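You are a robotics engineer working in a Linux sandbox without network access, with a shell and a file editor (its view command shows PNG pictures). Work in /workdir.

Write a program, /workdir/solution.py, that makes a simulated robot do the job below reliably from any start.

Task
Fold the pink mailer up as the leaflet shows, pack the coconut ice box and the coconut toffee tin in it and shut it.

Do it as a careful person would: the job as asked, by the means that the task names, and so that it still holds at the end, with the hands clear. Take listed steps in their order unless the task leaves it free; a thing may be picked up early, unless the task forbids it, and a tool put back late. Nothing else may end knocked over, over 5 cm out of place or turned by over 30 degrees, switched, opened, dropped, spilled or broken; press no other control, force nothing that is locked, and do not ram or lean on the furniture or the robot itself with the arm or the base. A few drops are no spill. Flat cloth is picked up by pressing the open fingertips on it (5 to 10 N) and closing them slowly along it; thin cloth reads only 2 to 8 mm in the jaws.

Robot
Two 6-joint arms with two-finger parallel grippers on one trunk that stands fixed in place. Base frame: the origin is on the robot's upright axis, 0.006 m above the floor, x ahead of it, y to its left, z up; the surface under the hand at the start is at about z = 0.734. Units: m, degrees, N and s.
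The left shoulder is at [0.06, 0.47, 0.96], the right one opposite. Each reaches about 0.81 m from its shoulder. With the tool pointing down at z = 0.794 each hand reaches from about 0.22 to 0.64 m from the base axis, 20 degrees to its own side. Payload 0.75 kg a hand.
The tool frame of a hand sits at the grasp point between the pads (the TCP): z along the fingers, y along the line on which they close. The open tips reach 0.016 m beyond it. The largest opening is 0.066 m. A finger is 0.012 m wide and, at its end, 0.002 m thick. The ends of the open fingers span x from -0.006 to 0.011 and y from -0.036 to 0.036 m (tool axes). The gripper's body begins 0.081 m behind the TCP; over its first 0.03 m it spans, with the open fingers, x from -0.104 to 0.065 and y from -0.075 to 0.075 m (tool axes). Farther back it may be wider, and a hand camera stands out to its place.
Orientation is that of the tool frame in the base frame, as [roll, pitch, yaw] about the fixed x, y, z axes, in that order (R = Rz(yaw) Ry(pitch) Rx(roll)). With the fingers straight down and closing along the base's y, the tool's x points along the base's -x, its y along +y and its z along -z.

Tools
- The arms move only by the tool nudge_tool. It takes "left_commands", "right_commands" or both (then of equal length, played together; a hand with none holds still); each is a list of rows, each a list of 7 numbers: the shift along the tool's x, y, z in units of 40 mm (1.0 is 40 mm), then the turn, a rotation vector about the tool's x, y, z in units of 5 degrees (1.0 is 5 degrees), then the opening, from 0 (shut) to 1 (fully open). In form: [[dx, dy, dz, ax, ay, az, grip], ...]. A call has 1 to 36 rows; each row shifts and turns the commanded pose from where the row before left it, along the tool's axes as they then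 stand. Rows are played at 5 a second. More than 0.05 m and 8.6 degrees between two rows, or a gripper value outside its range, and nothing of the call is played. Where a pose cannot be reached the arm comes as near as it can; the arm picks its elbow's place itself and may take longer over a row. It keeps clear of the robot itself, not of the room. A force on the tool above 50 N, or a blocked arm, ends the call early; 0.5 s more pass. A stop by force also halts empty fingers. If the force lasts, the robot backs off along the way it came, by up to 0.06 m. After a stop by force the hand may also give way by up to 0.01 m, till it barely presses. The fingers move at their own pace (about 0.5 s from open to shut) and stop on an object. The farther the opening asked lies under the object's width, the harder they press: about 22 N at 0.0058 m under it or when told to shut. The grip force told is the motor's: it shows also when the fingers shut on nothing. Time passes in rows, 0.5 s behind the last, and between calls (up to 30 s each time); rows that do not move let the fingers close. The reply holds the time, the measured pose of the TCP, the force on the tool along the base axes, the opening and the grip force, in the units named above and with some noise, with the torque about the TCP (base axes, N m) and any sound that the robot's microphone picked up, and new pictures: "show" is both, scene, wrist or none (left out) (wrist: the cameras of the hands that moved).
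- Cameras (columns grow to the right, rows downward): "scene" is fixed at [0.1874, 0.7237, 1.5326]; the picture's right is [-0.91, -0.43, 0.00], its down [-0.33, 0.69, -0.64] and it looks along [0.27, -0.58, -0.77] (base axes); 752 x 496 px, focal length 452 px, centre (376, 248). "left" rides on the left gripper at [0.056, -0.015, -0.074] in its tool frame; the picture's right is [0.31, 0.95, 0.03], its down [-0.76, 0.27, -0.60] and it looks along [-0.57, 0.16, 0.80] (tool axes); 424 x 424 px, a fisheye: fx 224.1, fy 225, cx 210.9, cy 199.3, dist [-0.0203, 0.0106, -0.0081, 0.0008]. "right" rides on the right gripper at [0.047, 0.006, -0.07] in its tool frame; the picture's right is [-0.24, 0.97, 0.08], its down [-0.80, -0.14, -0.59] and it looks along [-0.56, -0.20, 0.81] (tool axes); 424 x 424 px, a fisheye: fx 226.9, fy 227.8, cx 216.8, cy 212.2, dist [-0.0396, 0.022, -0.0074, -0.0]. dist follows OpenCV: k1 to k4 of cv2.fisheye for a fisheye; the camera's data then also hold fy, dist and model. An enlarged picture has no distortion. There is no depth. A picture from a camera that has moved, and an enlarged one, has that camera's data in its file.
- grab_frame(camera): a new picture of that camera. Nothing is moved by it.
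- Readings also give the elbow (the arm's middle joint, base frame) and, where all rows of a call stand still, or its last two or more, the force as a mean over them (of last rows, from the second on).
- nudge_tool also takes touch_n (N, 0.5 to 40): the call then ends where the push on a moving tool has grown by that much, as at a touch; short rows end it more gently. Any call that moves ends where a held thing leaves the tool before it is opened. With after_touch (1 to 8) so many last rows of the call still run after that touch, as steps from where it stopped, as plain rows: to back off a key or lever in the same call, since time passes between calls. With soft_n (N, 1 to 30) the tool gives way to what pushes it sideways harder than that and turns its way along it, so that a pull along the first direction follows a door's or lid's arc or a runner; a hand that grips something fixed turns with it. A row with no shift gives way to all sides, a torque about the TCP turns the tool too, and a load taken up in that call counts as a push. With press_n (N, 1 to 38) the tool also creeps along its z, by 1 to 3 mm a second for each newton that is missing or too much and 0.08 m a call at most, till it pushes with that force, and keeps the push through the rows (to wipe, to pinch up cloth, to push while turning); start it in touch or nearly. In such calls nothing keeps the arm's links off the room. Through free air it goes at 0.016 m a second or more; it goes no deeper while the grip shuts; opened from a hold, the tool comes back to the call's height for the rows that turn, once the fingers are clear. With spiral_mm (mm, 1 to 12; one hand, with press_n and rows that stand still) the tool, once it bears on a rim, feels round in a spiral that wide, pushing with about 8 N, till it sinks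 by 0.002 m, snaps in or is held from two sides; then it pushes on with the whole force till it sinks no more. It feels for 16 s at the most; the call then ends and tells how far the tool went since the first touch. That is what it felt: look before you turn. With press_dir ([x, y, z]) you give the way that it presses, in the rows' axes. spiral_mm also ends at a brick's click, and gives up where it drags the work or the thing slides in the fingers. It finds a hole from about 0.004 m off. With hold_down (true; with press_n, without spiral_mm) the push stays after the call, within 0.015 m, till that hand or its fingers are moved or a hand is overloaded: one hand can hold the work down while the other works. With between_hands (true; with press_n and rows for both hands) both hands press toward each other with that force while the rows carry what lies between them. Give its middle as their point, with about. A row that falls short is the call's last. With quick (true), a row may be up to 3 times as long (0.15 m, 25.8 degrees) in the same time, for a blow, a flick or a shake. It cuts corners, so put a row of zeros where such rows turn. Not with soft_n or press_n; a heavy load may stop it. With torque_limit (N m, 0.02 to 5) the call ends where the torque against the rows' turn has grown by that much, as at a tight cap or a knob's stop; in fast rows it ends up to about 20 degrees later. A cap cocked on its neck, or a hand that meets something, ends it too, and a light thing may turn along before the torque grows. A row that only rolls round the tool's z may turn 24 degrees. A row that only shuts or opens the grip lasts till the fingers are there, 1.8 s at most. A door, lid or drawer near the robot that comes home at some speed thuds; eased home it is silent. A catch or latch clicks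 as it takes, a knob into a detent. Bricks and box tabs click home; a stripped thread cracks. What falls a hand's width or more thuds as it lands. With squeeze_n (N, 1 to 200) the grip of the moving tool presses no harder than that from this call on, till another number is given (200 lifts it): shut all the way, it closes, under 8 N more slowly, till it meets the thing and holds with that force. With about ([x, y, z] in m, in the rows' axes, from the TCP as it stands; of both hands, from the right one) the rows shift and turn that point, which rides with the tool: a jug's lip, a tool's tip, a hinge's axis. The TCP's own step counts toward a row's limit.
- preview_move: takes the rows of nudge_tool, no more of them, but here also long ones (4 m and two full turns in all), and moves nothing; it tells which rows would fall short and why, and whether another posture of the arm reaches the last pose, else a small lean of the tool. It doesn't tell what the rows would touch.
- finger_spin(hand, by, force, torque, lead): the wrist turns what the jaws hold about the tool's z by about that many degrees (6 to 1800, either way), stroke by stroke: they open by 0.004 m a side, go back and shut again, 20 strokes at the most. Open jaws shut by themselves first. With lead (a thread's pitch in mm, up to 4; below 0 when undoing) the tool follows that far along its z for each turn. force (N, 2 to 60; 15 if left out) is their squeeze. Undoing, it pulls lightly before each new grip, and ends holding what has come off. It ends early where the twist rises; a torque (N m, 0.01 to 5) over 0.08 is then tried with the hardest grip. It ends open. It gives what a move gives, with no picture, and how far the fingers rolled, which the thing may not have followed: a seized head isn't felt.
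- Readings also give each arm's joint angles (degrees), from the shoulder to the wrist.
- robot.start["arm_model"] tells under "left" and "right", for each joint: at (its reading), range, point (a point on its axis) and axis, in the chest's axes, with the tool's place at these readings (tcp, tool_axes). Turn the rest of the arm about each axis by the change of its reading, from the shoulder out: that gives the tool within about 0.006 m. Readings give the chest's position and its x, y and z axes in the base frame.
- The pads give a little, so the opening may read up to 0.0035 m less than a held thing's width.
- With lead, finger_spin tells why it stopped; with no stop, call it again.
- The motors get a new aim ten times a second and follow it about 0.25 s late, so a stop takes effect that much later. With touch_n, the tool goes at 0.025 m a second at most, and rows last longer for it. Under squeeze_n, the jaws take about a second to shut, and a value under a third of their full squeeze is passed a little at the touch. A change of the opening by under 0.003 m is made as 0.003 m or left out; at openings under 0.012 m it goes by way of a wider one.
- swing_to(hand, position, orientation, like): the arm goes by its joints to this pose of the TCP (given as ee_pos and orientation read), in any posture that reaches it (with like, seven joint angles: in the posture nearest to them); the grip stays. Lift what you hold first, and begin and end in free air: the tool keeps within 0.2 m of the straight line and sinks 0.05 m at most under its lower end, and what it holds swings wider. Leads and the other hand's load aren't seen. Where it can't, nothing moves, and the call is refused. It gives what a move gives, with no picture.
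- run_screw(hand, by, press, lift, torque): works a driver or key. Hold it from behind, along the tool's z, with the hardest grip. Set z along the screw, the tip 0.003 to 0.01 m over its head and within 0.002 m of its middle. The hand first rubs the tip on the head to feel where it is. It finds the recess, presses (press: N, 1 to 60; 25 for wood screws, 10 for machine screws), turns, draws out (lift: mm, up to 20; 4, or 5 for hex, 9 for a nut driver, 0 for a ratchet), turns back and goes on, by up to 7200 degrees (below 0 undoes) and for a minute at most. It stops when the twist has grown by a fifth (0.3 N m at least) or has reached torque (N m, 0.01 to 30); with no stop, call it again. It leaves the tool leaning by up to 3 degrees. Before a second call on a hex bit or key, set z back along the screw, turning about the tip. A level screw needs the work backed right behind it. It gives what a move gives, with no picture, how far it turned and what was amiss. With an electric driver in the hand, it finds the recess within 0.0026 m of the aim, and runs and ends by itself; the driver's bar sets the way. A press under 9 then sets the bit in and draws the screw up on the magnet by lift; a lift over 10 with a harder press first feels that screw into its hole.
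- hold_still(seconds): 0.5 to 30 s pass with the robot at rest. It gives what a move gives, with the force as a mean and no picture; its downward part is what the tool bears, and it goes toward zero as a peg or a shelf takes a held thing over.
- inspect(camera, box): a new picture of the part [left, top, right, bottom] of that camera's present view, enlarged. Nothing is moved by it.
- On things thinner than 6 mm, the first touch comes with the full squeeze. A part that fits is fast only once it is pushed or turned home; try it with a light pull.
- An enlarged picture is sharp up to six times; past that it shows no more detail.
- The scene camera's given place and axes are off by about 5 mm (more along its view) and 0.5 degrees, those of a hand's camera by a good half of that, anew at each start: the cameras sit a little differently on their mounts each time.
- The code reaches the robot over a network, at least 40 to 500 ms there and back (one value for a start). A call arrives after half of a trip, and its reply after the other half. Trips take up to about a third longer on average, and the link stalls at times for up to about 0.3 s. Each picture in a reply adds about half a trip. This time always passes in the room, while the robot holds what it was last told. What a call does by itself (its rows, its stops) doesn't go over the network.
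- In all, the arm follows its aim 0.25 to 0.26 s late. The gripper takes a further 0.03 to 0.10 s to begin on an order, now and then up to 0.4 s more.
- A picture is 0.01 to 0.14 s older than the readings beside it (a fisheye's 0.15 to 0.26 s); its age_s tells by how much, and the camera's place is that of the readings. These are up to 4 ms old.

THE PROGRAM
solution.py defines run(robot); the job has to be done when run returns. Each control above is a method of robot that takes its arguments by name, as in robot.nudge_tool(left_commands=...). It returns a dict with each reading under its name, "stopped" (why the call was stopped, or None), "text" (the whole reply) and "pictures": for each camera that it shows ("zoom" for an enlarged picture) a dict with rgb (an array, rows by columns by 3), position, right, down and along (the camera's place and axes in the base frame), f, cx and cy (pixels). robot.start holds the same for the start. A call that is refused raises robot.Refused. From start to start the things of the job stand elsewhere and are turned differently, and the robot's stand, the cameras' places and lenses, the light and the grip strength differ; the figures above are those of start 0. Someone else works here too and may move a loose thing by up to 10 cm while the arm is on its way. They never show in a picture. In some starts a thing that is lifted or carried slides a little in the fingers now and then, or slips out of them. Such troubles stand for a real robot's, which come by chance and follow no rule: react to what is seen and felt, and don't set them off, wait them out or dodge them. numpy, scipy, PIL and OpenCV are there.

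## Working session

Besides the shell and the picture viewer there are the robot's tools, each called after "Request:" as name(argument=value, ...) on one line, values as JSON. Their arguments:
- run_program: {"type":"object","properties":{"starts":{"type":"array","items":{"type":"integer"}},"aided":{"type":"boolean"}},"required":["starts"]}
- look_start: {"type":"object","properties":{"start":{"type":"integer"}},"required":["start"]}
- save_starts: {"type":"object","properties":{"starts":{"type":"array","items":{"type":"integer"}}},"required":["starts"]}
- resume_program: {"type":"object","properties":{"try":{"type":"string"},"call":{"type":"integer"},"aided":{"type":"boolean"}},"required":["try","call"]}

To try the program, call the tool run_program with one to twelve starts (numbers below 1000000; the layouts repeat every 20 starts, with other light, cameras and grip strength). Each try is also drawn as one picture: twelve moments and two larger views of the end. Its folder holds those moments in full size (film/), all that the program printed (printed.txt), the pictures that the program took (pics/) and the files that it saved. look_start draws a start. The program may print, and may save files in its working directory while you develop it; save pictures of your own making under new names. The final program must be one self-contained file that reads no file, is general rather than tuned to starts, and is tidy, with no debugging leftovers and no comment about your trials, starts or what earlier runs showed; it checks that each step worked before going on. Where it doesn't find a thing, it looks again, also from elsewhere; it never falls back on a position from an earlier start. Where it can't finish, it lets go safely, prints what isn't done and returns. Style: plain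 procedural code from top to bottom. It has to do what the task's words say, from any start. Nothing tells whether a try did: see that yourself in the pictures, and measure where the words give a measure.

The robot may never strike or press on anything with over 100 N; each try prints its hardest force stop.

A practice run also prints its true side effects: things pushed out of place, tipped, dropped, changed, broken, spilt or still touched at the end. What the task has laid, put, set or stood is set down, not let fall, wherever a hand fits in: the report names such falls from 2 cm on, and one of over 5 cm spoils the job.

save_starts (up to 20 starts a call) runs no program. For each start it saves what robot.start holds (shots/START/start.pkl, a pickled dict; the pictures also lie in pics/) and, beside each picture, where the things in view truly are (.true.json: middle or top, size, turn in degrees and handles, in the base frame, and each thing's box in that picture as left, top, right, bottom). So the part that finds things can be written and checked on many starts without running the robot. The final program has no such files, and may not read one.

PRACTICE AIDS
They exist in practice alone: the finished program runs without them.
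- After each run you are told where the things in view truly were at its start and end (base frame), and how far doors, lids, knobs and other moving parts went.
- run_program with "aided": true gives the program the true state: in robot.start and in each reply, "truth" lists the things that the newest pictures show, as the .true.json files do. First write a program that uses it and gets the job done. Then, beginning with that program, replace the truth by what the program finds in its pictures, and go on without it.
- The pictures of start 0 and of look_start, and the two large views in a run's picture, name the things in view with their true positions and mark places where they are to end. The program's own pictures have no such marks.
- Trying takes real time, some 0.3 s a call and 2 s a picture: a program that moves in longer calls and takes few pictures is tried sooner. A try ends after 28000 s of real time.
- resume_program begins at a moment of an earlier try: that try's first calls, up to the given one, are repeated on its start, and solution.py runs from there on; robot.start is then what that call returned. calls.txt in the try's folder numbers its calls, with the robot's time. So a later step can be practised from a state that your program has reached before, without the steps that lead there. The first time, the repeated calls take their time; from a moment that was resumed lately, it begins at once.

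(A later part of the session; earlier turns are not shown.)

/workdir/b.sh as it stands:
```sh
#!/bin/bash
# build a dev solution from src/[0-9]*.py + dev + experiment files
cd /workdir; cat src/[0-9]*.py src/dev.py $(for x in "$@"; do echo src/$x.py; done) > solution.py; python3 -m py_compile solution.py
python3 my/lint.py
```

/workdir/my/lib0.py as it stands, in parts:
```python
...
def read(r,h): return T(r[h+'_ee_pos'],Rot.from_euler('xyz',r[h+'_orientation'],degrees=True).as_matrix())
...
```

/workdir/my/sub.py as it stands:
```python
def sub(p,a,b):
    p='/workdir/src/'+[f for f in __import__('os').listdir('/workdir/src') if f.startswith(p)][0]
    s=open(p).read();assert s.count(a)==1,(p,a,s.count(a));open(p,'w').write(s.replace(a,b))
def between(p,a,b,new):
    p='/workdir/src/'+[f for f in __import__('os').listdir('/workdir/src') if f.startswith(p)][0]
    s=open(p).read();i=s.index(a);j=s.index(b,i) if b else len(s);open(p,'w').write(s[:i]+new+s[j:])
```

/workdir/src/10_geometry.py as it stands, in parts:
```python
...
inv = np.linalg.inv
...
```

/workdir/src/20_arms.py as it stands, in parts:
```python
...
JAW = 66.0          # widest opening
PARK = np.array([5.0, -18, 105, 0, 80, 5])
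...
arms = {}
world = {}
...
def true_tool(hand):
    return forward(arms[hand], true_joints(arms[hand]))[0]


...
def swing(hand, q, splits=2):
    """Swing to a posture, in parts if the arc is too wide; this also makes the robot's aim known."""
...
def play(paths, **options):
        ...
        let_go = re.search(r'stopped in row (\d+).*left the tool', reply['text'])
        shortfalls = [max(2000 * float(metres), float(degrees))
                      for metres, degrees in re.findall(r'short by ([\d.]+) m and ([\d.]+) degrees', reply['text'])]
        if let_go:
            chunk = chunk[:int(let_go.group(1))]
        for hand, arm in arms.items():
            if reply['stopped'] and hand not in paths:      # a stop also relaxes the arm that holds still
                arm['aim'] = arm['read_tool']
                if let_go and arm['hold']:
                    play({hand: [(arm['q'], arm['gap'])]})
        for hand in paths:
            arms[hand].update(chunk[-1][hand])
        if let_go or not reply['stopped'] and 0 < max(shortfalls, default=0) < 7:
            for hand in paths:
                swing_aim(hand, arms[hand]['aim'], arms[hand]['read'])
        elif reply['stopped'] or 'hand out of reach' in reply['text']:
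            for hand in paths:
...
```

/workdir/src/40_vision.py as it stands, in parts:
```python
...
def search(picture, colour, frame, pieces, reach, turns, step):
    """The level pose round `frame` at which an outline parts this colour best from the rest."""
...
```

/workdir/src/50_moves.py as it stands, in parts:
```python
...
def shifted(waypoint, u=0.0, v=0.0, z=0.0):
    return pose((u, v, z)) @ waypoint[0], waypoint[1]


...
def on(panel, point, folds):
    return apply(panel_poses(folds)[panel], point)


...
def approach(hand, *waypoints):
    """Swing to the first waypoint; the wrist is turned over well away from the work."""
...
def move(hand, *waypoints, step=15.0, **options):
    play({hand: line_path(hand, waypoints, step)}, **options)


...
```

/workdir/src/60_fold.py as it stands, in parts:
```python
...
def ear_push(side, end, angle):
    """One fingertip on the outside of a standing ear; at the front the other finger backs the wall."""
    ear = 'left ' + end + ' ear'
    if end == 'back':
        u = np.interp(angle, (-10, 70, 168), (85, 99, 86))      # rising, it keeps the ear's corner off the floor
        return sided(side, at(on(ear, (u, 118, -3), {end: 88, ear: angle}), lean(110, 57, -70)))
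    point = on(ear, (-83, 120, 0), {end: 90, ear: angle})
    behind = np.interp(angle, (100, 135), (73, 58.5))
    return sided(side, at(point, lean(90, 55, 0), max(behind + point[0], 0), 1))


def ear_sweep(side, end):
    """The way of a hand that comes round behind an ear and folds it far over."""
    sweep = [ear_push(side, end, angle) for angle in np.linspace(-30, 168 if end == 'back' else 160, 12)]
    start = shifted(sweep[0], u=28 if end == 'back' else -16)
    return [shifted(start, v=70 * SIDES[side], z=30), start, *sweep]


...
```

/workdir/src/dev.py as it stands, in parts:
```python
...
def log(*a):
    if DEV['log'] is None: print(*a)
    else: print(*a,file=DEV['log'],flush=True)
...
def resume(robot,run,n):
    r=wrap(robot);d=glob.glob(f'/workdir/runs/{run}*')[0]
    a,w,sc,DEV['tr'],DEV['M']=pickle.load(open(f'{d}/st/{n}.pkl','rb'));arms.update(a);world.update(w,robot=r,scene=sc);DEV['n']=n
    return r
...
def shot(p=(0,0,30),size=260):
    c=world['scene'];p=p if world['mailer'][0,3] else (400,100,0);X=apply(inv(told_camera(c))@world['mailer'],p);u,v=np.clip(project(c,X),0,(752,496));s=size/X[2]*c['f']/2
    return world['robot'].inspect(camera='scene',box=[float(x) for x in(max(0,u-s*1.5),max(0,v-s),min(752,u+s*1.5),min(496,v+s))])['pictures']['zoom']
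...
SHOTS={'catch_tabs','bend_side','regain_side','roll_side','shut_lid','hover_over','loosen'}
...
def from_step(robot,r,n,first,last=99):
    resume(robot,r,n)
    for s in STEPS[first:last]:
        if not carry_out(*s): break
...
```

View /workdir/my/a.png

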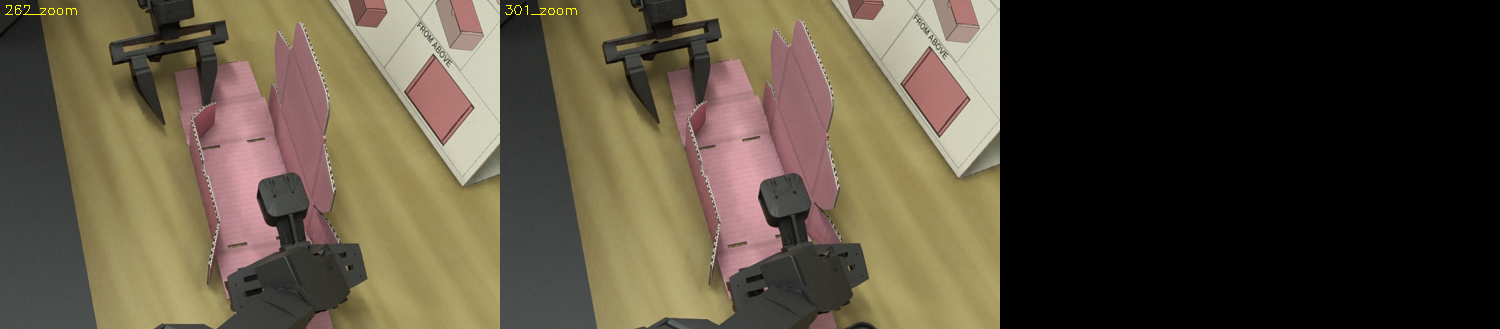

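```bash
cd /workdir && cat > src/x1.py <<'E'
def fold_ear(side, end):
    beside, start, *sweep = ear_sweep(side, end)
    approach(side, beside, *sweep[::4])
    move(side, start, step=25)
    move(side, *sweep[:5], step=7);shot((-30,90,20),110)
    for a in (60,75,85,95,105,115,125):
        move(side, ear_push(side,end,a), step=7);shot((-30,90,20),110);world['robot'].grab_frame(camera='left')
    raise KeyError
def main(robot): from_step(robot,'070_start64',194,5,6)
E
./b.sh x1; for d in runs/070* runs/054* runs/052*; do awk '/^STEP 4/{f=1} /^STEP 6/{f=0} f' $d/log.txt | grep -o 'front=[0-9]*' | tr '\n' ' '; echo $d; done
```

```text
front=1 front=0 front=1 front=144 front=86 front=87 front=86 front=88 front=83 runs/070_start56
front= front= front= front=147 front=88 front=72 front=88 front=88 front=85 front=83 runs/070_start57
front= front= front= front=151 front=89 front=87 front=89 front=89 front=89 front=87 runs/070_start58
front=0 front=0 front=0 front=149 front=88 front=67 front=89 front=89 front=86 front=84 runs/070_start59
front=3 front=2 front=2 front=148 front=88 front=87 front=88 front=88 front=85 front=84 runs/070_start60
front=1 front=1 front=1 front=147 front=88 front=87 front=88 front=88 front=85 front=83 runs/070_start61
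front=1 front=1 front=1 front=146 front=87 front=86 front=87 front=87 front=83 runs/070_start63
front=1 front=1 front=0 front=152 front=89 front=71 front=89 front=93 front=91 front=89 front=89 front=94 front=74 front=129 front=130 front=130 front=90 front=130 front=130 front=120 front=87 runs/070_start64
front=0 front=1 front= front=148 front=88 front=88 front=88 front=87 front=85 runs/054_start52
front=1 front=1 front=1 front=1 front=148 front=88 front=73 front=88 front=88 front=84 front=83 runs/054_start53
front= front= front= front=144 front=86 front=86 front=86 front=86 front=86 front=82 runs/054_start54
front= front= front= front=150 front=89 front=69 front=89 front=89 front=84 front=83 runs/054_start55
front=3 front=3 front=3 front=147 front=88 front=86 front=88 front=88 front=84 runs/054_start66
front=0 front=0 front=0 front=1 front=148 front=88 front=87 front=88 front=88 front=88 front=84 runs/054_start68
front=1 front=1 front=0 front=149 front=89 front=89 front=89 front=87 front=84 runs/052_start45
front=2 front=2 front=1 front=148 front=88 front=88 front=88 front=88 front=84 runs/052_start47
front=0 front= front=0 front=147 front=87 front=72 front=87 front=87 front=87 front=87 front=87 front=87 front=87 front=87 front=87 front=87 front=87 front=87 front=87 front=87 runs/052_start48
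front=1 front=1 front=1 front=148 front=88 front=72 front=87 front=89 front=85 runs/052_start49
front= front= front=0 front=147 front=88 front=87 front=88 front=88 front=87 front=84 runs/052_start50
front=2 front=2 front=1 front=148 front=89 front=73 front=89 front=87 front=85 runs/052_start51
```

Request:
resume_program(try="070_start64", call=194, aided=true)

```text
start 64: the program ran to its end; ended at 594 s after 132 calls; force stops 2, the hardest at 55 N; side effects: gift left front ear is still touched; gift right side is still touched; gift right roll is still touched; picture: runs/071_start64/film.png
truly, at the start (base frame, m): pink mailer middle [0.318, 0.199, 0.74], turned -71.0 degrees; coconut ice box middle [0.446, -0.172, 0.752], turned -95.0 degrees; pink mailer inside top [0.322, 0.2, 0.741], turned -71.0 degrees; coconut toffee tin middle [0.357, -0.174, 0.751], turned -47.0 degrees; pink mailer back wall middle [0.401, 0.227, 0.74], turned to -0.0 degrees (shut 90.0, open 0.0); pink mailer left back ear middle [0.367, 0.326, 0.74], turned to 0.0 degrees (shut 90.0, open 0.0); pink mailer left outer wall middle [0.281, 0.308, 0.74], turned to -0.0 degrees (shut 90.0, open 0.0); pink mailer right back ear middle [0.433, 0.127, 0.74], turned to 0.0 degrees (shut 90.0, open 0.0); pink mailer right outer wall middle [0.354, 0.09, 0.74], turned to -0.0 degrees (shut 90.0, open 0.0); pink mailer front wall middle [0.235, 0.171, 0.74], turned to 0.0 degrees (shut 90.0, open 0.0); black sweets tray middle [0.401, -0.175, 0.744], turned -74.0 degrees; pink mailer lid middle [0.483, 0.255, 0.74], turned to -0.0 degrees (shut 90.0, open 0.0); pink mailer left wall top middle [0.27, 0.341, 0.74], turned to 0.0 degrees (shut 90.0, open 0.0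); pink mailer right wall top middle [0.366, 0.057, 0.74], turned to 0.0 degrees (shut 90.0, open 0.0); pink mailer left front ear middle [0.202, 0.271, 0.74], turned to -0.0 degrees (shut 90.0, open 0.0); pink mailer left lid wing middle [0.453, 0.345, 0.74], turned to 0.0 degrees (shut 90.0, open 0.0)
truly, at the end (base frame, m): pink mailer middle [0.385, 0.142, 0.74], turned -87.0 degrees; coconut ice box middle [0.446, -0.172, 0.752], turned -95.0 degrees; pink mailer inside top [0.389, 0.142, 0.742], turned -87.0 degrees; coconut toffee tin middle [0.357, -0.174, 0.751], turned -47.0 degrees; pink mailer left front ear middle [0.342, 0.205, 0.772], turned to 126.6 degrees (shut 90.0, open 0.0); pink mailer right wall top middle [0.392, -0.008, 0.74], turned to 0.3 degrees (shut 90.0, open 0.0); pink mailer right outer wall middle [0.391, 0.027, 0.74], turned to -0.0 degrees (shut 90.0, open 0.0); pink mailer right inner wall middle [0.394, -0.042, 0.74], turned to 0.1 degrees (shut 90.0, open 0.0); pink mailer front wall middle [0.325, 0.139, 0.771], turned to 83.5 degrees (shut 90.0, open 0.0); pink mailer left outer wall middle [0.38, 0.257, 0.74], turned to -0.0 degrees (shut 90.0, open 0.0); pink mailer right back ear middle [0.459, 0.042, 0.769], turned to -23.6 degrees (shut 90.0, open 0.0); pink mailer right front ear middle [0.32, 0.036, 0.769], turned to -23.5 degrees (shut 90.0, open 0.0); pink mailer left wall top middle [0.378, 0.292, 0.74], turned to 0.5 degrees (shut 90.0, open 0.0); pink mailer left back ear middle [0.441, 0.249, 0.77], turned to -4.7 degrees (shut 90.0, open 0.0); pink mailer back wall middle [0.444, 0.145, 0.772], turned to 85.5 degrees (shut 90.0, open 0.0); pink mailer left inner wall middle [0.376, 0.326, 0.74], turned to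 0.2 degrees (shut 90.0, open 0.0)
truly, parts that move: pink mailer back wall turns from 90 (shut) to 0 (open) degrees: -0 at the start, -0.2 to 152.3 on the way, 85.5 at the end; pink mailer left back ear turns from 90 (shut) to 0 (open) degrees: 0 at the start, -42.8 to 92.4 on the way, -4.7 at the end; pink mailer left outer wall turns from 90 (shut) to 0 (open) degrees: -0 at the start, -0.4 to 2.2 on the way, -0 at the end; pink mailer right back ear turns from 90 (shut) to 0 (open) degrees: 0 at the start, -44.3 to 0.5 on the way, -23.6 at the end; pink mailer right outer wall turns from 90 (shut) to 0 (open) degrees: -0 at the start, -8.2 to 0.7 on the way, -0 at the end; pink mailer front wall turns from 90 (shut) to 0 (open) degrees: 0 at the start, 0 to 152.4 on the way, 83.5 at the end; pink mailer lid turns from 90 (shut) to 0 (open) degrees: -0 at the start, -0.1 to 0.1 on the way, -0.1 at the end; pink mailer left wall top turns from 90 (shut) to 0 (open) degrees: 0 at the start, -0.1 to 0.5 on the way, 0.5 at the end
Trouble at "fold the left front ear in": an arm was stopped on its way.
Trouble at "fold the left front ear in": an arm was stopped on its way.
```

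```bash
cd /workdir && grep -E 'fold_ear|  T |!|TROUBLE' runs/071*/log.txt | cut -c1-170 | sed 's/  */ /g' | head -70; ./P 071_start64 216 236 4 380
```

```text
 T 197 ([0.427, 0.132, 0.74], -15.0, 0) front=89 back=89 LFE=-2 RFE=-24 RBE=-24 RW=1
 T 209 ([0.383, 0.153, 0.74], 2.0, 0) LFE=-2 RFE=-24 RBE=-24 RW=1
 T 216 ([0.383, 0.153, 0.74], 2.0, 0) front=89 back=87 LFE=-2 RFE=-24 RBE=-24 RW=1
220 435s fold_ear l [-93.8 113.9 28. ] err [-0.7 0.9 -0.2] F [-2 0 4] w0.0 [ 9 29 144 92 55 -171]
221 438s fold_ear l [-52.7 112. 28. ] err [-0.3 0.3 -1.2] F [-3 1 3] w40.6 [ 8 32 136 88 56 -166]
 T 222 ([0.383, 0.153, 0.74], 2.0, 0) front=92 LFE=44 LBE=-5 RFE=-24 RBE=-24 RW=1
223 439s fold_ear l [-47.8 101.3 28. ] err [-2.7 8.3 -1.7] F [-15 23 16] w48.7 [ 8 32 136 89 55 -164]
 T 224 ([0.384, 0.152, 0.74], 1.0, 0) front=94 LFE=48 LBE=-5 LT=0 RFE=-24 RBE=-24 RW=1
 T 225 ([0.384, 0.152, 0.74], 1.0, 0) front=94 LFE=49 LBE=-5 LT=0 RFE=-24 RBE=-24 RW=1
 ! 226 ['stopped in row 2 (left hand): the force on the tool passed its limit at 54 N (the readings are from after the stop); the commanded pose is now the measured one
227 443s fold_ear l [-50.3 108.4 26.3] err [-0.5 0.2 -0. ] F [0 1 0] w50.2 [ 8 32 136 88 55 -164]
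TROUBLE 227 RuntimeError('an arm was stopped on its way') ['turn_in_ear', 'fold_ear', 'move', 'play']
 T 228 ([0.385, 0.152, 0.74], 1.0, 0) front=93 LFE=50 LBE=-5 LT=0 RFE=-24 RBE=-24 RW=1
 T 242 ([0.387, 0.152, 0.74], 0.0, 0) front=91 back=86 LFE=13 LBE=-5 LT=0 RFE=-24 RW=1
 T 250 ([0.382, 0.14, 0.74], 3.0, 0) front=90 back=86 LFE=13 LBE=-5 LT=0 RFE=-24 RW=1
 T 257 ([0.382, 0.141, 0.74], 3.0, 0) front=90 back=86 LFE=13 RFE=-24 RBE=-24 RW=1
261 506s fold_ear l [-93.8 113.9 28. ] err [ 0.1 0.7 -0.2] F [-3 1 4] w0.0 [ 13 30 145 -80 -52 5]
262 509s fold_ear l [-52.7 112. 28. ] err [-0.6 -0.2 -0. ] F [-4 2 3] w40.6 [ 11 31 138 -87 -51 14]
 T 263 ([0.382, 0.141, 0.74], 3.0, 0) front=92 LFE=45 LBE=-5 LT=0 RFE=-24 RBE=-24 RW=1
264 510s fold_ear l [-47.8 101.3 28. ] err [-1.9 5.6 -0.3] F [-13 22 17] w48.7 [ 12 31 136 -87 -51 15]
 T 265 ([0.382, 0.141, 0.74], 3.0, 0) front=93 LFE=56 LBE=-5 LT=0 RFE=-24 RBE=-24 RW=1
 ! 267 ['stopped in row 2 (left hand): the force on the tool passed its limit at 55 N (the readings are from after the stop); the commanded pose is now the measured one
268 514s fold_ear l [-50.5 105.9 27.4] err [-0.5 0.2 -0.1] F [ 0 1 -2] w51.3 [ 12 31 136 -87 -51 15]
TROUBLE 268 RuntimeError('an arm was stopped on its way') ['turn_in_ear', 'fold_ear', 'move', 'play']
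 T 269 ([0.383, 0.141, 0.74], 3.0, 0) front=93 LFE=57 LBE=-5 LT=0 RFE=-24 RBE=-24 RW=1
 T 283 ([0.385, 0.141, 0.74], 3.0, 0) front=91 back=86 LFE=20 LBE=-5 LT=0 RFE=-24 RW=1
 T 297 ([0.385, 0.142, 0.74], 3.0, 0) front=91 back=86 LFE=20 RFE=-24 RBE=-24 RW=1
301 577s fold_ear l [-93.8 113.9 28. ] err [-1. 0.2 -0.2] F [-2 1 2] w0.0 [ 12 29 144 97 55 -171]
302 579s fold_ear l [-52.7 112. 28. ] err [-0.6 0.9 -0.1] F [-3 1 3] w40.9 [ 10 31 137 93 55 -166]
 T 303 ([0.385, 0.142, 0.74], 3.0, 0) front=91 LFE=44 LBE=-5 LT=0 RFE=-24 RBE=-24 RW=1
304 581s fold_ear l [-47.8 101.3 28. ] err [-0.5 0.3 -1.1] F [-2 2 3] w50.2 [ 12 32 135 94 54 -165]
 T 305 ([0.385, 0.142, 0.74], 3.0, 0) front=91 LFE=65 LBE=-5 LT=0 RFE=-24 RBE=-24 RW=1
307 583s fold_ear l [-45.6 91.8 28. ] err [-0.5 0.9 -1.2] F [-3 2 4] w54.2 [ 14 32 134 95 54 -164]
 T 308 ([0.385, 0.142, 0.74], 3.0, 0) front=91 LFE=80 LBE=-5 LT=0 RFE=-24 RBE=-24 RW=1
310 585s fold_ear l [-44.9 85. 28. ] err [ 0.2 0.5 -1.4] F [-2 2 2] w57.4 [ 15 32 134 96 53 -163]
 T 311 ([0.385, 0.142, 0.74], 3.0, 0) front=91 LFE=90 LBE=-5 LT=0 RFE=-24 RBE=-24 RW=1
313 586s fold_ear l [-44.8 78. 28. ] err [-0.8 0.3 -1. ] F [-3 4 3] w57.4 [ 17 32 133 97 53 -163]
 T 314 ([0.385, 0.142, 0.74], 3.0, 0) front=88 LFE=99 LBE=-5 LT=0 RFE=-24 RBE=-24 RW=1
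316 588s fold_ear l [-44.2 71.1 28. ] err [ 0.2 0.2 -0.5] F [-3 2 3] w53.4 [ 18 32 133 97 52 -162]
 T 317 ([0.385, 0.142, 0.74], 3.0, 0) front=86 LFE=109 LBE=-5 LT=0 RFE=-24 RBE=-24 RW=1
319 590s fold_ear l [-43.2 64.5 28. ] err [ 0.1 -0.3 -1. ] F [-2 2 3] w47.3 [ 19 33 132 98 52 -161]
 T 320 ([0.385, 0.142, 0.74], 3.0, 0) front=84 back=86 LFE=118 LBE=-5 LT=0 RFE=-24 RBE=-24
322 593s fold_ear l [-42.8 58.3 28. ] err [-0.2 0.3 -1.1] F [-3 3 3] w39.4 [ 20 33 131 99 52 -161]
 T 323 ([0.385, 0.142, 0.74], 3.0, 0) front=84 back=86 LFE=127 LBE=-5 LT=0 RFE=-24 RBE=-24
TROUBLE 324 KeyError() ['turn_in_ear', 'fold_ear']
ABORT KeyError() [('carry_out', 1718), ('carry_out', 1607), ('f', 1712), ('turn_in_ear', 1487), ('fold_ear', 1744)]
[222, 224, 228]
```

View /workdir/my/a.png

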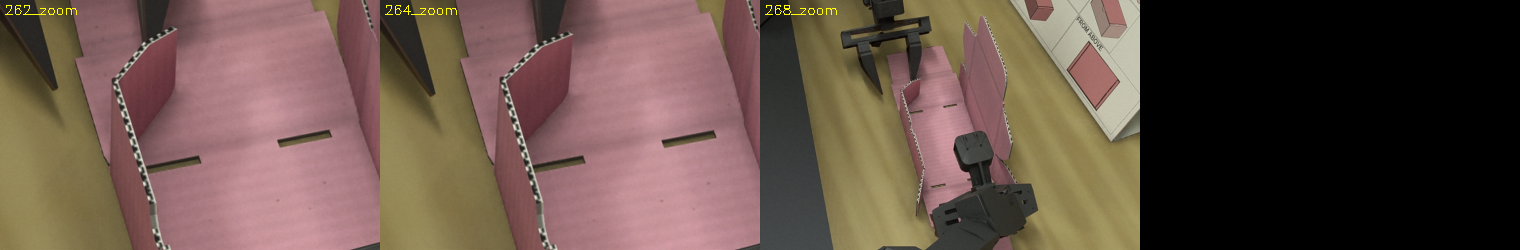

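```bash
cd /workdir; python3 - <<'E'
exec(open('/workdir/my/sub.py').read())
sub('60','''    """One fingertip on the outside of a standing ear; at the front the other finger backs the wall."""
''','''    """One fingertip on the outside of a standing ear; at the front the other finger backs the wall.

    Where no hand holds the wall, the fingertip rises at first, lest the ear's corner wedge on the card below.
    """
''')
sub('60',"(85, 99, 86))      # rising, it keeps the ear's corner off the floor","(85, 99, 86))")
sub('60',"""    point = on(ear, (-83, 120, 0), {end: 90, ear: angle})
""","""    u = np.interp(angle, (-5, 65, 100, 135), (80, 88, 88, 83)) if side == 'left' else 83
    point = on(ear, (-u, 120, 0), {end: 90, ear: angle})
""")
E
cat > src/x1.py <<'E'
def main(robot):
    resume(robot,'070_start64',259);SHOTS.add('withdraw');shot((0,100,60),400)
    hand='left';arm=arms[hand]
    tool = inv(world['mailer']) @ true_tool(hand)
    free = shifted((tool, min(arm['width'] + 10, JAW)), z=3)
    back = shifted(free, *(-65 * tool[:3, 2]))
    for w in (free,shifted(free, *(-30 * tool[:3, 2])),back,shifted(back,z=50),shifted(back,z=130)):
        move(hand,w,w,step=10);shot((0,100,60),300)
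    swing(hand, np.r_[PARK[:3], arms[hand]['q'][3:]]);shot((0,100,60),500)
E
./b.sh x1
```

```text
(no output)
```

Request:
resume_program(try="070_start64", call=259, aided=true)

```text
start 64: the program ran to its end; ended at 521 s after 13 calls; force stops 2, the hardest at 58 N; side effects: none; picture: runs/072_start64/film.png
truly, at the start (base frame, m): pink mailer middle [0.318, 0.199, 0.74], turned -71.0 degrees; coconut ice box middle [0.446, -0.172, 0.752], turned -95.0 degrees; pink mailer inside top [0.322, 0.2, 0.741], turned -71.0 degrees; coconut toffee tin middle [0.357, -0.174, 0.751], turned -47.0 degrees; pink mailer back wall middle [0.401, 0.227, 0.74], turned to -0.0 degrees (shut 90.0, open 0.0); pink mailer left back ear middle [0.367, 0.326, 0.74], turned to 0.0 degrees (shut 90.0, open 0.0); pink mailer left outer wall middle [0.281, 0.308, 0.74], turned to -0.0 degrees (shut 90.0, open 0.0); pink mailer right back ear middle [0.433, 0.127, 0.74], turned to 0.0 degrees (shut 90.0, open 0.0); pink mailer right outer wall middle [0.354, 0.09, 0.74], turned to -0.0 degrees (shut 90.0, open 0.0); pink mailer front wall middle [0.235, 0.171, 0.74], turned to 0.0 degrees (shut 90.0, open 0.0); black sweets tray middle [0.401, -0.175, 0.744], turned -74.0 degrees; pink mailer lid middle [0.483, 0.255, 0.74], turned to -0.0 degrees (shut 90.0, open 0.0); pink mailer left wall top middle [0.27, 0.341, 0.74], turned to 0.0 degrees (shut 90.0, open 0.0); pink mailer right wall top middle [0.366, 0.057, 0.74], turned to 0.0 degrees (shut 90.0, open 0.0); pink mailer left front ear middle [0.202, 0.271, 0.74], turned to -0.0 degrees (shut 90.0, open 0.0); pink mailer left lid wing middle [0.453, 0.345, 0.74], turned to 0.0 degrees (shut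 90.0, open 0.0)
truly, at the end (base frame, m): pink mailer middle [0.4, 0.142, 0.74], turned -94.0 degrees; coconut ice box middle [0.446, -0.172, 0.752], turned -95.0 degrees; pink mailer inside top [0.404, 0.142, 0.742], turned -94.0 degrees; coconut toffee tin middle [0.357, -0.174, 0.751], turned -47.0 degrees; pink mailer right wall top middle [0.391, -0.007, 0.74], turned to 0.5 degrees (shut 90.0, open 0.0); pink mailer right inner wall middle [0.389, -0.041, 0.74], turned to 0.0 degrees (shut 90.0, open 0.0); pink mailer right outer wall middle [0.393, 0.028, 0.74], turned to -0.1 degrees (shut 90.0, open 0.0); pink mailer right back ear middle [0.463, 0.035, 0.769], turned to -23.7 degrees (shut 90.0, open 0.0); pink mailer right front ear middle [0.328, 0.044, 0.77], turned to -23.5 degrees (shut 90.0, open 0.0); pink mailer right lid wing middle [0.462, 0.043, 0.858], turned to 0.6 degrees (shut 90.0, open 0.0); pink mailer back wall middle [0.46, 0.139, 0.772], turned to 84.2 degrees (shut 90.0, open 0.0); pink mailer front wall middle [0.344, 0.146, 0.771], turned to 90.9 degrees (shut 90.0, open 0.0); black sweets tray middle [0.401, -0.175, 0.744], turned -74.0 degrees; pink mailer lid middle [0.469, 0.138, 0.857], turned to -0.0 degrees (shut 90.0, open 0.0); pink mailer tuck flap middle [0.477, 0.138, 0.94], turned to -0.0 degrees (shut 90.0, open 0.0); pink mailer left front ear middle [0.355, 0.25, 0.77], turned to 9.8 degrees (shut 90.0, open 0.0)
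truly, parts that move: pink mailer back wall turns from 90 (shut) to 0 (open) degrees: -0 at the start, -0 to 88.8 on the way, 84.2 at the end; pink mailer left back ear turns from 90 (shut) to 0 (open) degrees: 0 at the start, -4.7 to 0 on the way, -4.7 at the end; pink mailer left outer wall turns from 90 (shut) to 0 (open) degrees: -0 at the start, -0 to 0.8 on the way, 0 at the end; pink mailer right back ear turns from 90 (shut) to 0 (open) degrees: 0 at the start, -23.7 to 0 on the way, -23.7 at the end; pink mailer right outer wall turns from 90 (shut) to 0 (open) degrees: -0 at the start, -0.2 to 0.8 on the way, -0.1 at the end; pink mailer front wall turns from 90 (shut) to 0 (open) degrees: 0 at the start, 0 to 93.3 on the way, 90.9 at the end; pink mailer lid turns from 90 (shut) to 0 (open) degrees: -0 at the start, -0.1 to 0.1 on the way, -0 at the end; pink mailer left wall top turns from 90 (shut) to 0 (open) degrees: 0 at the start, 0 to 0.7 on the way, 0.6 at the end
```

```bash
cd /workdir && grep -E 'main|  T |!|TROUBLE' runs/072*/log.txt | cut -c1-130 | sed 's/  */ /g' | head -70; ./P 072_start64 260 280 3 480
```

```text
 T 260 ([0.388, 0.14, 0.74], 1.0, 0) front=93 LFE=45 LBE=-5 LT=1 RFE=-24 RBE=-24 RT=0 RW=1
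261 509s main l [-50.2 111.8 30.3] err [-0.9 0.8 -0.7] F [ 2 0 -4] w61.5 [ 11 30 137 93 54 -164]
 T 262 ([0.396, 0.142, 0.741], -2.0, 1) front=93 LFE=33 LBE=-5 LT=1 RFE=-24 RBE=-24 RO=1 RT=0 RW=1
263 511s main l [-50.3 136.3 47.7] err [ 0.2 0.5 -0.1] F [ 2 -1 -4] w61.5 [ 6 26 139 86 55 -161]
 T 264 ([0.4, 0.142, 0.74], -4.0, 0) front=91 LFE=10 LBE=-5 LT=1 RFE=-24 RBE=-24 RT=0 RW=1
265 513s main l [-50.5 164.8 68. ] err [-0.5 -0.6 1.3] F [ 3 -1 -4] w61.5 [ 0 21 140 78 58 -157]
 T 266 ([0.4, 0.142, 0.74], -4.0, 0) front=91 back=84 LFE=10 LT=1 RFE=-24 RBE=-24 RT=0 RW=1
267 515s main l [-50.5 164.8 118. ] err [-0.9 0.8 -0.4] F [-1 -1 -3] w61.5 [ -1 10 140 71 60 -145]
269 518s main l [-50.5 164.8 198. ] err [-0.8 1.2 -1.5] F [ 0 -1 -4] w61.5 [ -1 -4 137 62 67 -125]
 T 270 ([0.4, 0.142, 0.74], -4.0, 0) front=91 back=84 LFE=10 RFE=-24 RBE=-24 RT=0 RW=1
[260, 262, 264, 266, 268, 270, 272]
```

View /workdir/my/a.png

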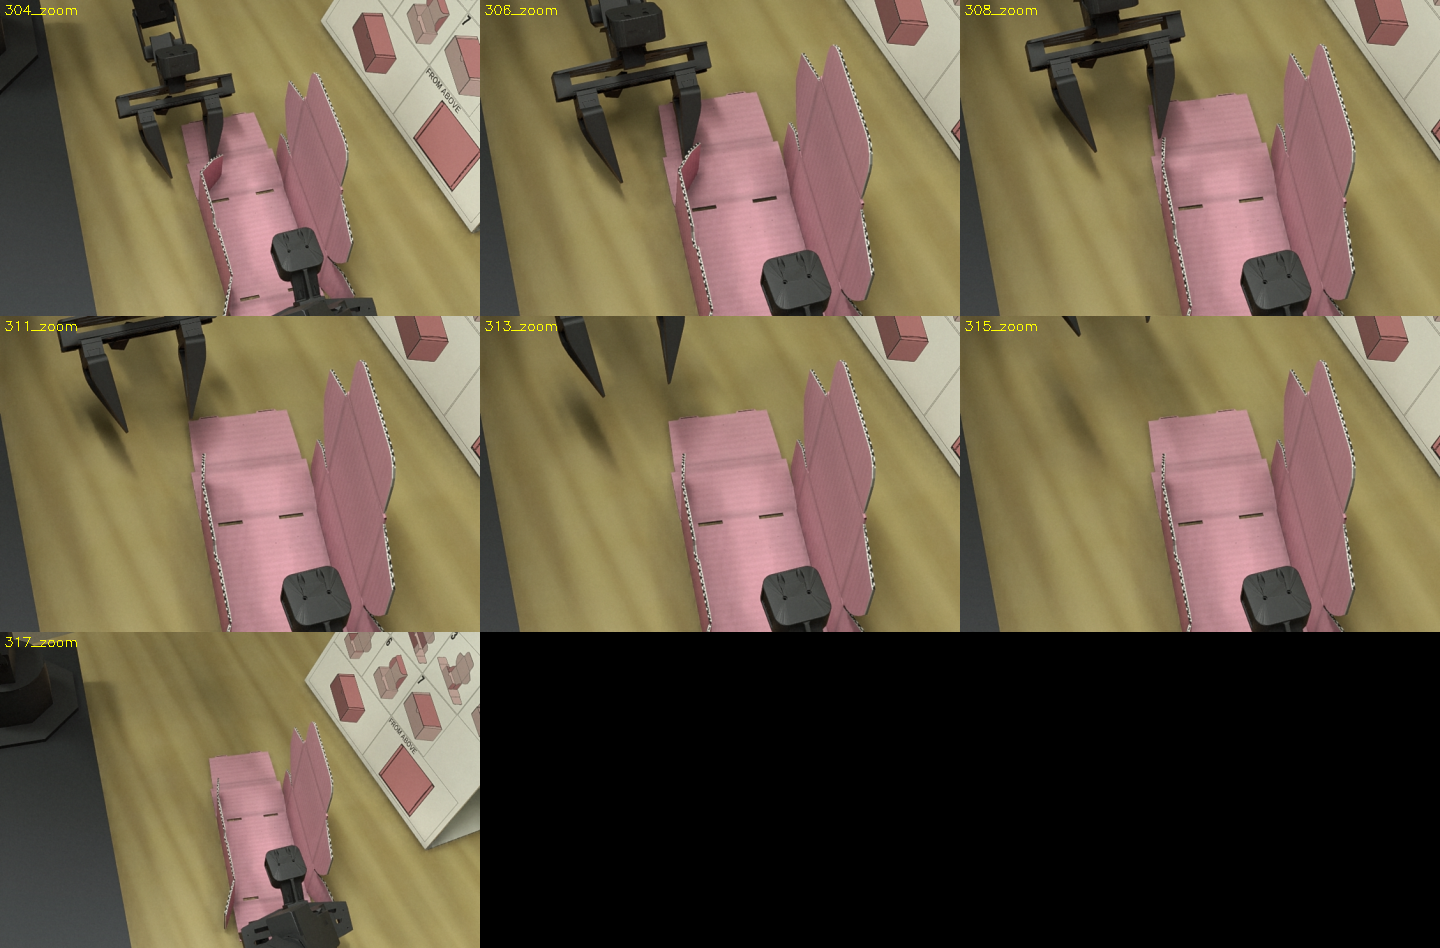

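```bash
cd /workdir && python3 - <<'E'
exec(open('/workdir/my/sub.py').read())
sub('20',"if let_go and arm['hold']:","if arm['hold'] and f'({hand} hand)' not in reply['text']:")
E
echo "def main(robot): from_step(robot,'070_start64',194,5)" > src/x1.py; ./b.sh x1; grep -h 'left the tool' runs/07*/log.txt runs/05*/log.txt | sed 's/.*row [0-9]* //' | sort | uniq -c
```

```text
     22 (left hand): the held thing left the tool; the commanded pose is now the measured one']
     28 (right hand): the held thing left the tool; the commanded pose is now the measured one']
```

Request:
resume_program(try="070_start64", call=194, aided=true)

```text
start 64: the program ran to its end; ended at 1267 s after 472 calls; force stops 0; side effects: none; picture: runs/073_start64/film.png
truly, at the start (base frame, m): pink mailer middle [0.318, 0.199, 0.74], turned -71.0 degrees; coconut ice box middle [0.446, -0.172, 0.752], turned -95.0 degrees; pink mailer inside top [0.322, 0.2, 0.741], turned -71.0 degrees; coconut toffee tin middle [0.357, -0.174, 0.751], turned -47.0 degrees; pink mailer back wall middle [0.401, 0.227, 0.74], turned to -0.0 degrees (shut 90.0, open 0.0); pink mailer left back ear middle [0.367, 0.326, 0.74], turned to 0.0 degrees (shut 90.0, open 0.0); pink mailer left outer wall middle [0.281, 0.308, 0.74], turned to -0.0 degrees (shut 90.0, open 0.0); pink mailer right back ear middle [0.433, 0.127, 0.74], turned to 0.0 degrees (shut 90.0, open 0.0); pink mailer right outer wall middle [0.354, 0.09, 0.74], turned to -0.0 degrees (shut 90.0, open 0.0); pink mailer front wall middle [0.235, 0.171, 0.74], turned to 0.0 degrees (shut 90.0, open 0.0); black sweets tray middle [0.401, -0.175, 0.744], turned -74.0 degrees; pink mailer lid middle [0.483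, 0.255, 0.74], turned to -0.0 degrees (shut 90.0, open 0.0); pink mailer left wall top middle [0.27, 0.341, 0.74], turned to 0.0 degrees (shut 90.0, open 0.0); pink mailer right wall top middle [0.366, 0.057, 0.74], turned to 0.0 degrees (shut 90.0, open 0.0); pink mailer left front ear middle [0.202, 0.271, 0.74], turned to -0.0 degrees (shut 90.0, open 0.0); pink mailer left lid wing middle [0.453, 0.345, 0.74], turned to 0.0 degrees (shut 90.0, open 0.0)
truly, at the end (base frame, m): pink mailer middle [0.39, 0.085, 0.74], turned -86.0 degrees; coconut ice box middle [0.392, 0.12, 0.751], turned -171.0 degrees; pink mailer inside top [0.394, 0.085, 0.741], turned -86.0 degrees; coconut toffee tin middle [0.397, 0.057, 0.75], turned 9.0 degrees; pink mailer left wall top middle [0.384, 0.165, 0.803], turned to 90.4 degrees (shut 90.0, open 0.0); pink mailer right wall top middle [0.397, 0.005, 0.803], turned to 92.6 degrees (shut 90.0, open 0.0); pink mailer left front ear middle [0.353, 0.162, 0.77], turned to 89.5 degrees (shut 90.0, open 0.0); pink mailer left outer wall middle [0.384, 0.168, 0.772], turned to 89.6 degrees (shut 90.0, open 0.0); pink mailer left lid wing middle [0.386, 0.156, 0.778], turned to 91.0 degrees (shut 90.0, open 0.0); pink mailer left inner wall middle [0.384, 0.161, 0.772], turned to 89.0 degrees (shut 90.0, open 0.0); pink mailer right lid wing middle [0.397, 0.013, 0.777], turned to 90.1 degrees (shut 90.0, open 0.0); pink mailer right outer wall middle [0.397, 0.002, 0.772], turned to 89.6 degrees (shut 90.0, open 0.0); pink mailer right inner wall middle [0.396, 0.009, 0.772], turned to 86.8 degrees (shut 90.0, open 0.0); pink mailer lid middle [0.391, 0.085, 0.801], turned to 91.5 degrees (shut 90.0, open 0.0); pink mailer front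 wall middle [0.334, 0.08, 0.771], turned to 89.5 degrees (shut 90.0, open 0.0); pink mailer tuck flap middle [0.337, 0.081, 0.77], turned to 88.1 degrees (shut 90.0, open 0.0)
truly, parts that move: pink mailer back wall turns from 90 (shut) to 0 (open) degrees: -0 at the start, -0 to 92.4 on the way, 90.9 at the end; pink mailer left back ear turns from 90 (shut) to 0 (open) degrees: 0 at the start, -4.7 to 165 on the way, 89.5 at the end; pink mailer left outer wall turns from 90 (shut) to 0 (open) degrees: -0 at the start, -0.1 to 90.4 on the way, 89.6 at the end; pink mailer right back ear turns from 90 (shut) to 0 (open) degrees: 0 at the start, -23.7 to 159.3 on the way, 89.5 at the end; pink mailer right outer wall turns from 90 (shut) to 0 (open) degrees: -0 at the start, -0 to 90.5 on the way, 89.6 at the end; pink mailer front wall turns from 90 (shut) to 0 (open) degrees: 0 at the start, 0 to 91.3 on the way, 89.5 at the end; pink mailer lid turns from 90 (shut) to 0 (open) degrees: -0 at the start, -0.9 to 91.5 on the way, 91.5 at the end; pink mailer left wall top turns from 90 (shut) to 0 (open) degrees: 0 at the start, 0 to 98.6 on the way, 90.4 at the end
```

```bash
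cd /workdir; ./S 073; ./T 64 216 250 073 | cut -c1-150 | grep -E 'fold_ear|  T'; cat > C <<'E'
#!/usr/bin/env python3
# C run: catch_tabs cycles per side, click, and seat click
import sys,glob,re
for d in sorted(glob.glob(f'/workdir/runs/{sys.argv[1]}*')):
    out=[];cur=None
    L=open(d+'/log.txt').read().split('\n')
    for i,l in enumerate(L):
        m=re.match(r'STEP (\d+)',l)
        if m:
            cur=[m.group(1),0,0,''] if m.group(1) in('10','11','12','13') else None
            if cur: out.append(cur)
        if not cur: continue
        if ' catch_tabs ' in l: cur[1]+=1
        if ' regain_side ' in l: cur[3]+='R'
        if 'click' in l: cur[2]+=1
        m=re.search(('RT' if cur[0] in('10','11') else 'LT')+r'=(\d+)',l)
        if m and l.startswith('      T'): cur[4:]=[m.group(1)]
    print(d[-11:],' | '.join(f"cyc{c[1]//2} click{c[2]}{c[3]} T{c[4:]}" if c[0] in('10','12') else f"seat click{c[2]}" for c in out))
E
chmod +x C; ./C 07[03]
```

```text
== 073_start64 [] {'shift_blank': 0, 'lift_ear': 0, 'raise_wall': 0, 'raise_side': 3, 'make_room_in_front': 0} roll 9 looks 36 1 ice 4.6 32.8 4 tin 3.1 -30.  
220 fold_ear l [-94 114 25] e[0 0 0] F[-2 0 4] w0.0
222 fold_ear r [-6 -145 -8] e[6 6 14] F[2 3 4] w55.7
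223 fold_ear l [-50 43 28] e[0 0 0] F[3 0 -4] w16.8
  T225  LFE=161 LBE=-5
226 fold_ear l [-52 139 82] e[0 -1 0] F[3 0 -4] w51.0
  T232  front=86 LFE=96
239 fold_ear l [108 111 29] e[0 0 0] F[-4 0 2] w0.0
240 fold_ear l [45 44 31] e[-2 -1 -1] F[-3 2 2] w0.0
  T242  back=76 LBE=165
243 fold_ear l [29 139 89] e[0 1 -1] F[4 -1 -3] w0.0
070_start56 cyc2 click1 T['80'] | seat click0 | cyc1 click1 T['80'] | seat click0
070_start57 cyc2 click1 T['93'] | seat click0 | cyc1 click1 T['92'] | seat click0
070_start58 cyc2 click1 T['81'] | seat click0 | cyc1 click1 T['83'] | seat click0
070_start59 cyc2 click1 T['92'] | seat click0 | cyc1 click1 T['93'] | seat click0
070_start60 cyc2 click1 T['93'] | seat click0 | cyc1 click1 T['93'] | seat click0
070_start61 cyc1 click1 T['82'] | seat click0 | cyc2 click1 T['81'] | seat click0
070_start63 cyc2 click1 T['93'] | seat click0 | cyc1 click1 T['93'] | seat click0
070_start64 
073_start64 cyc15 click0 T['93'] | seat click0 | cyc2 click1 T['84'] | seat click0
```

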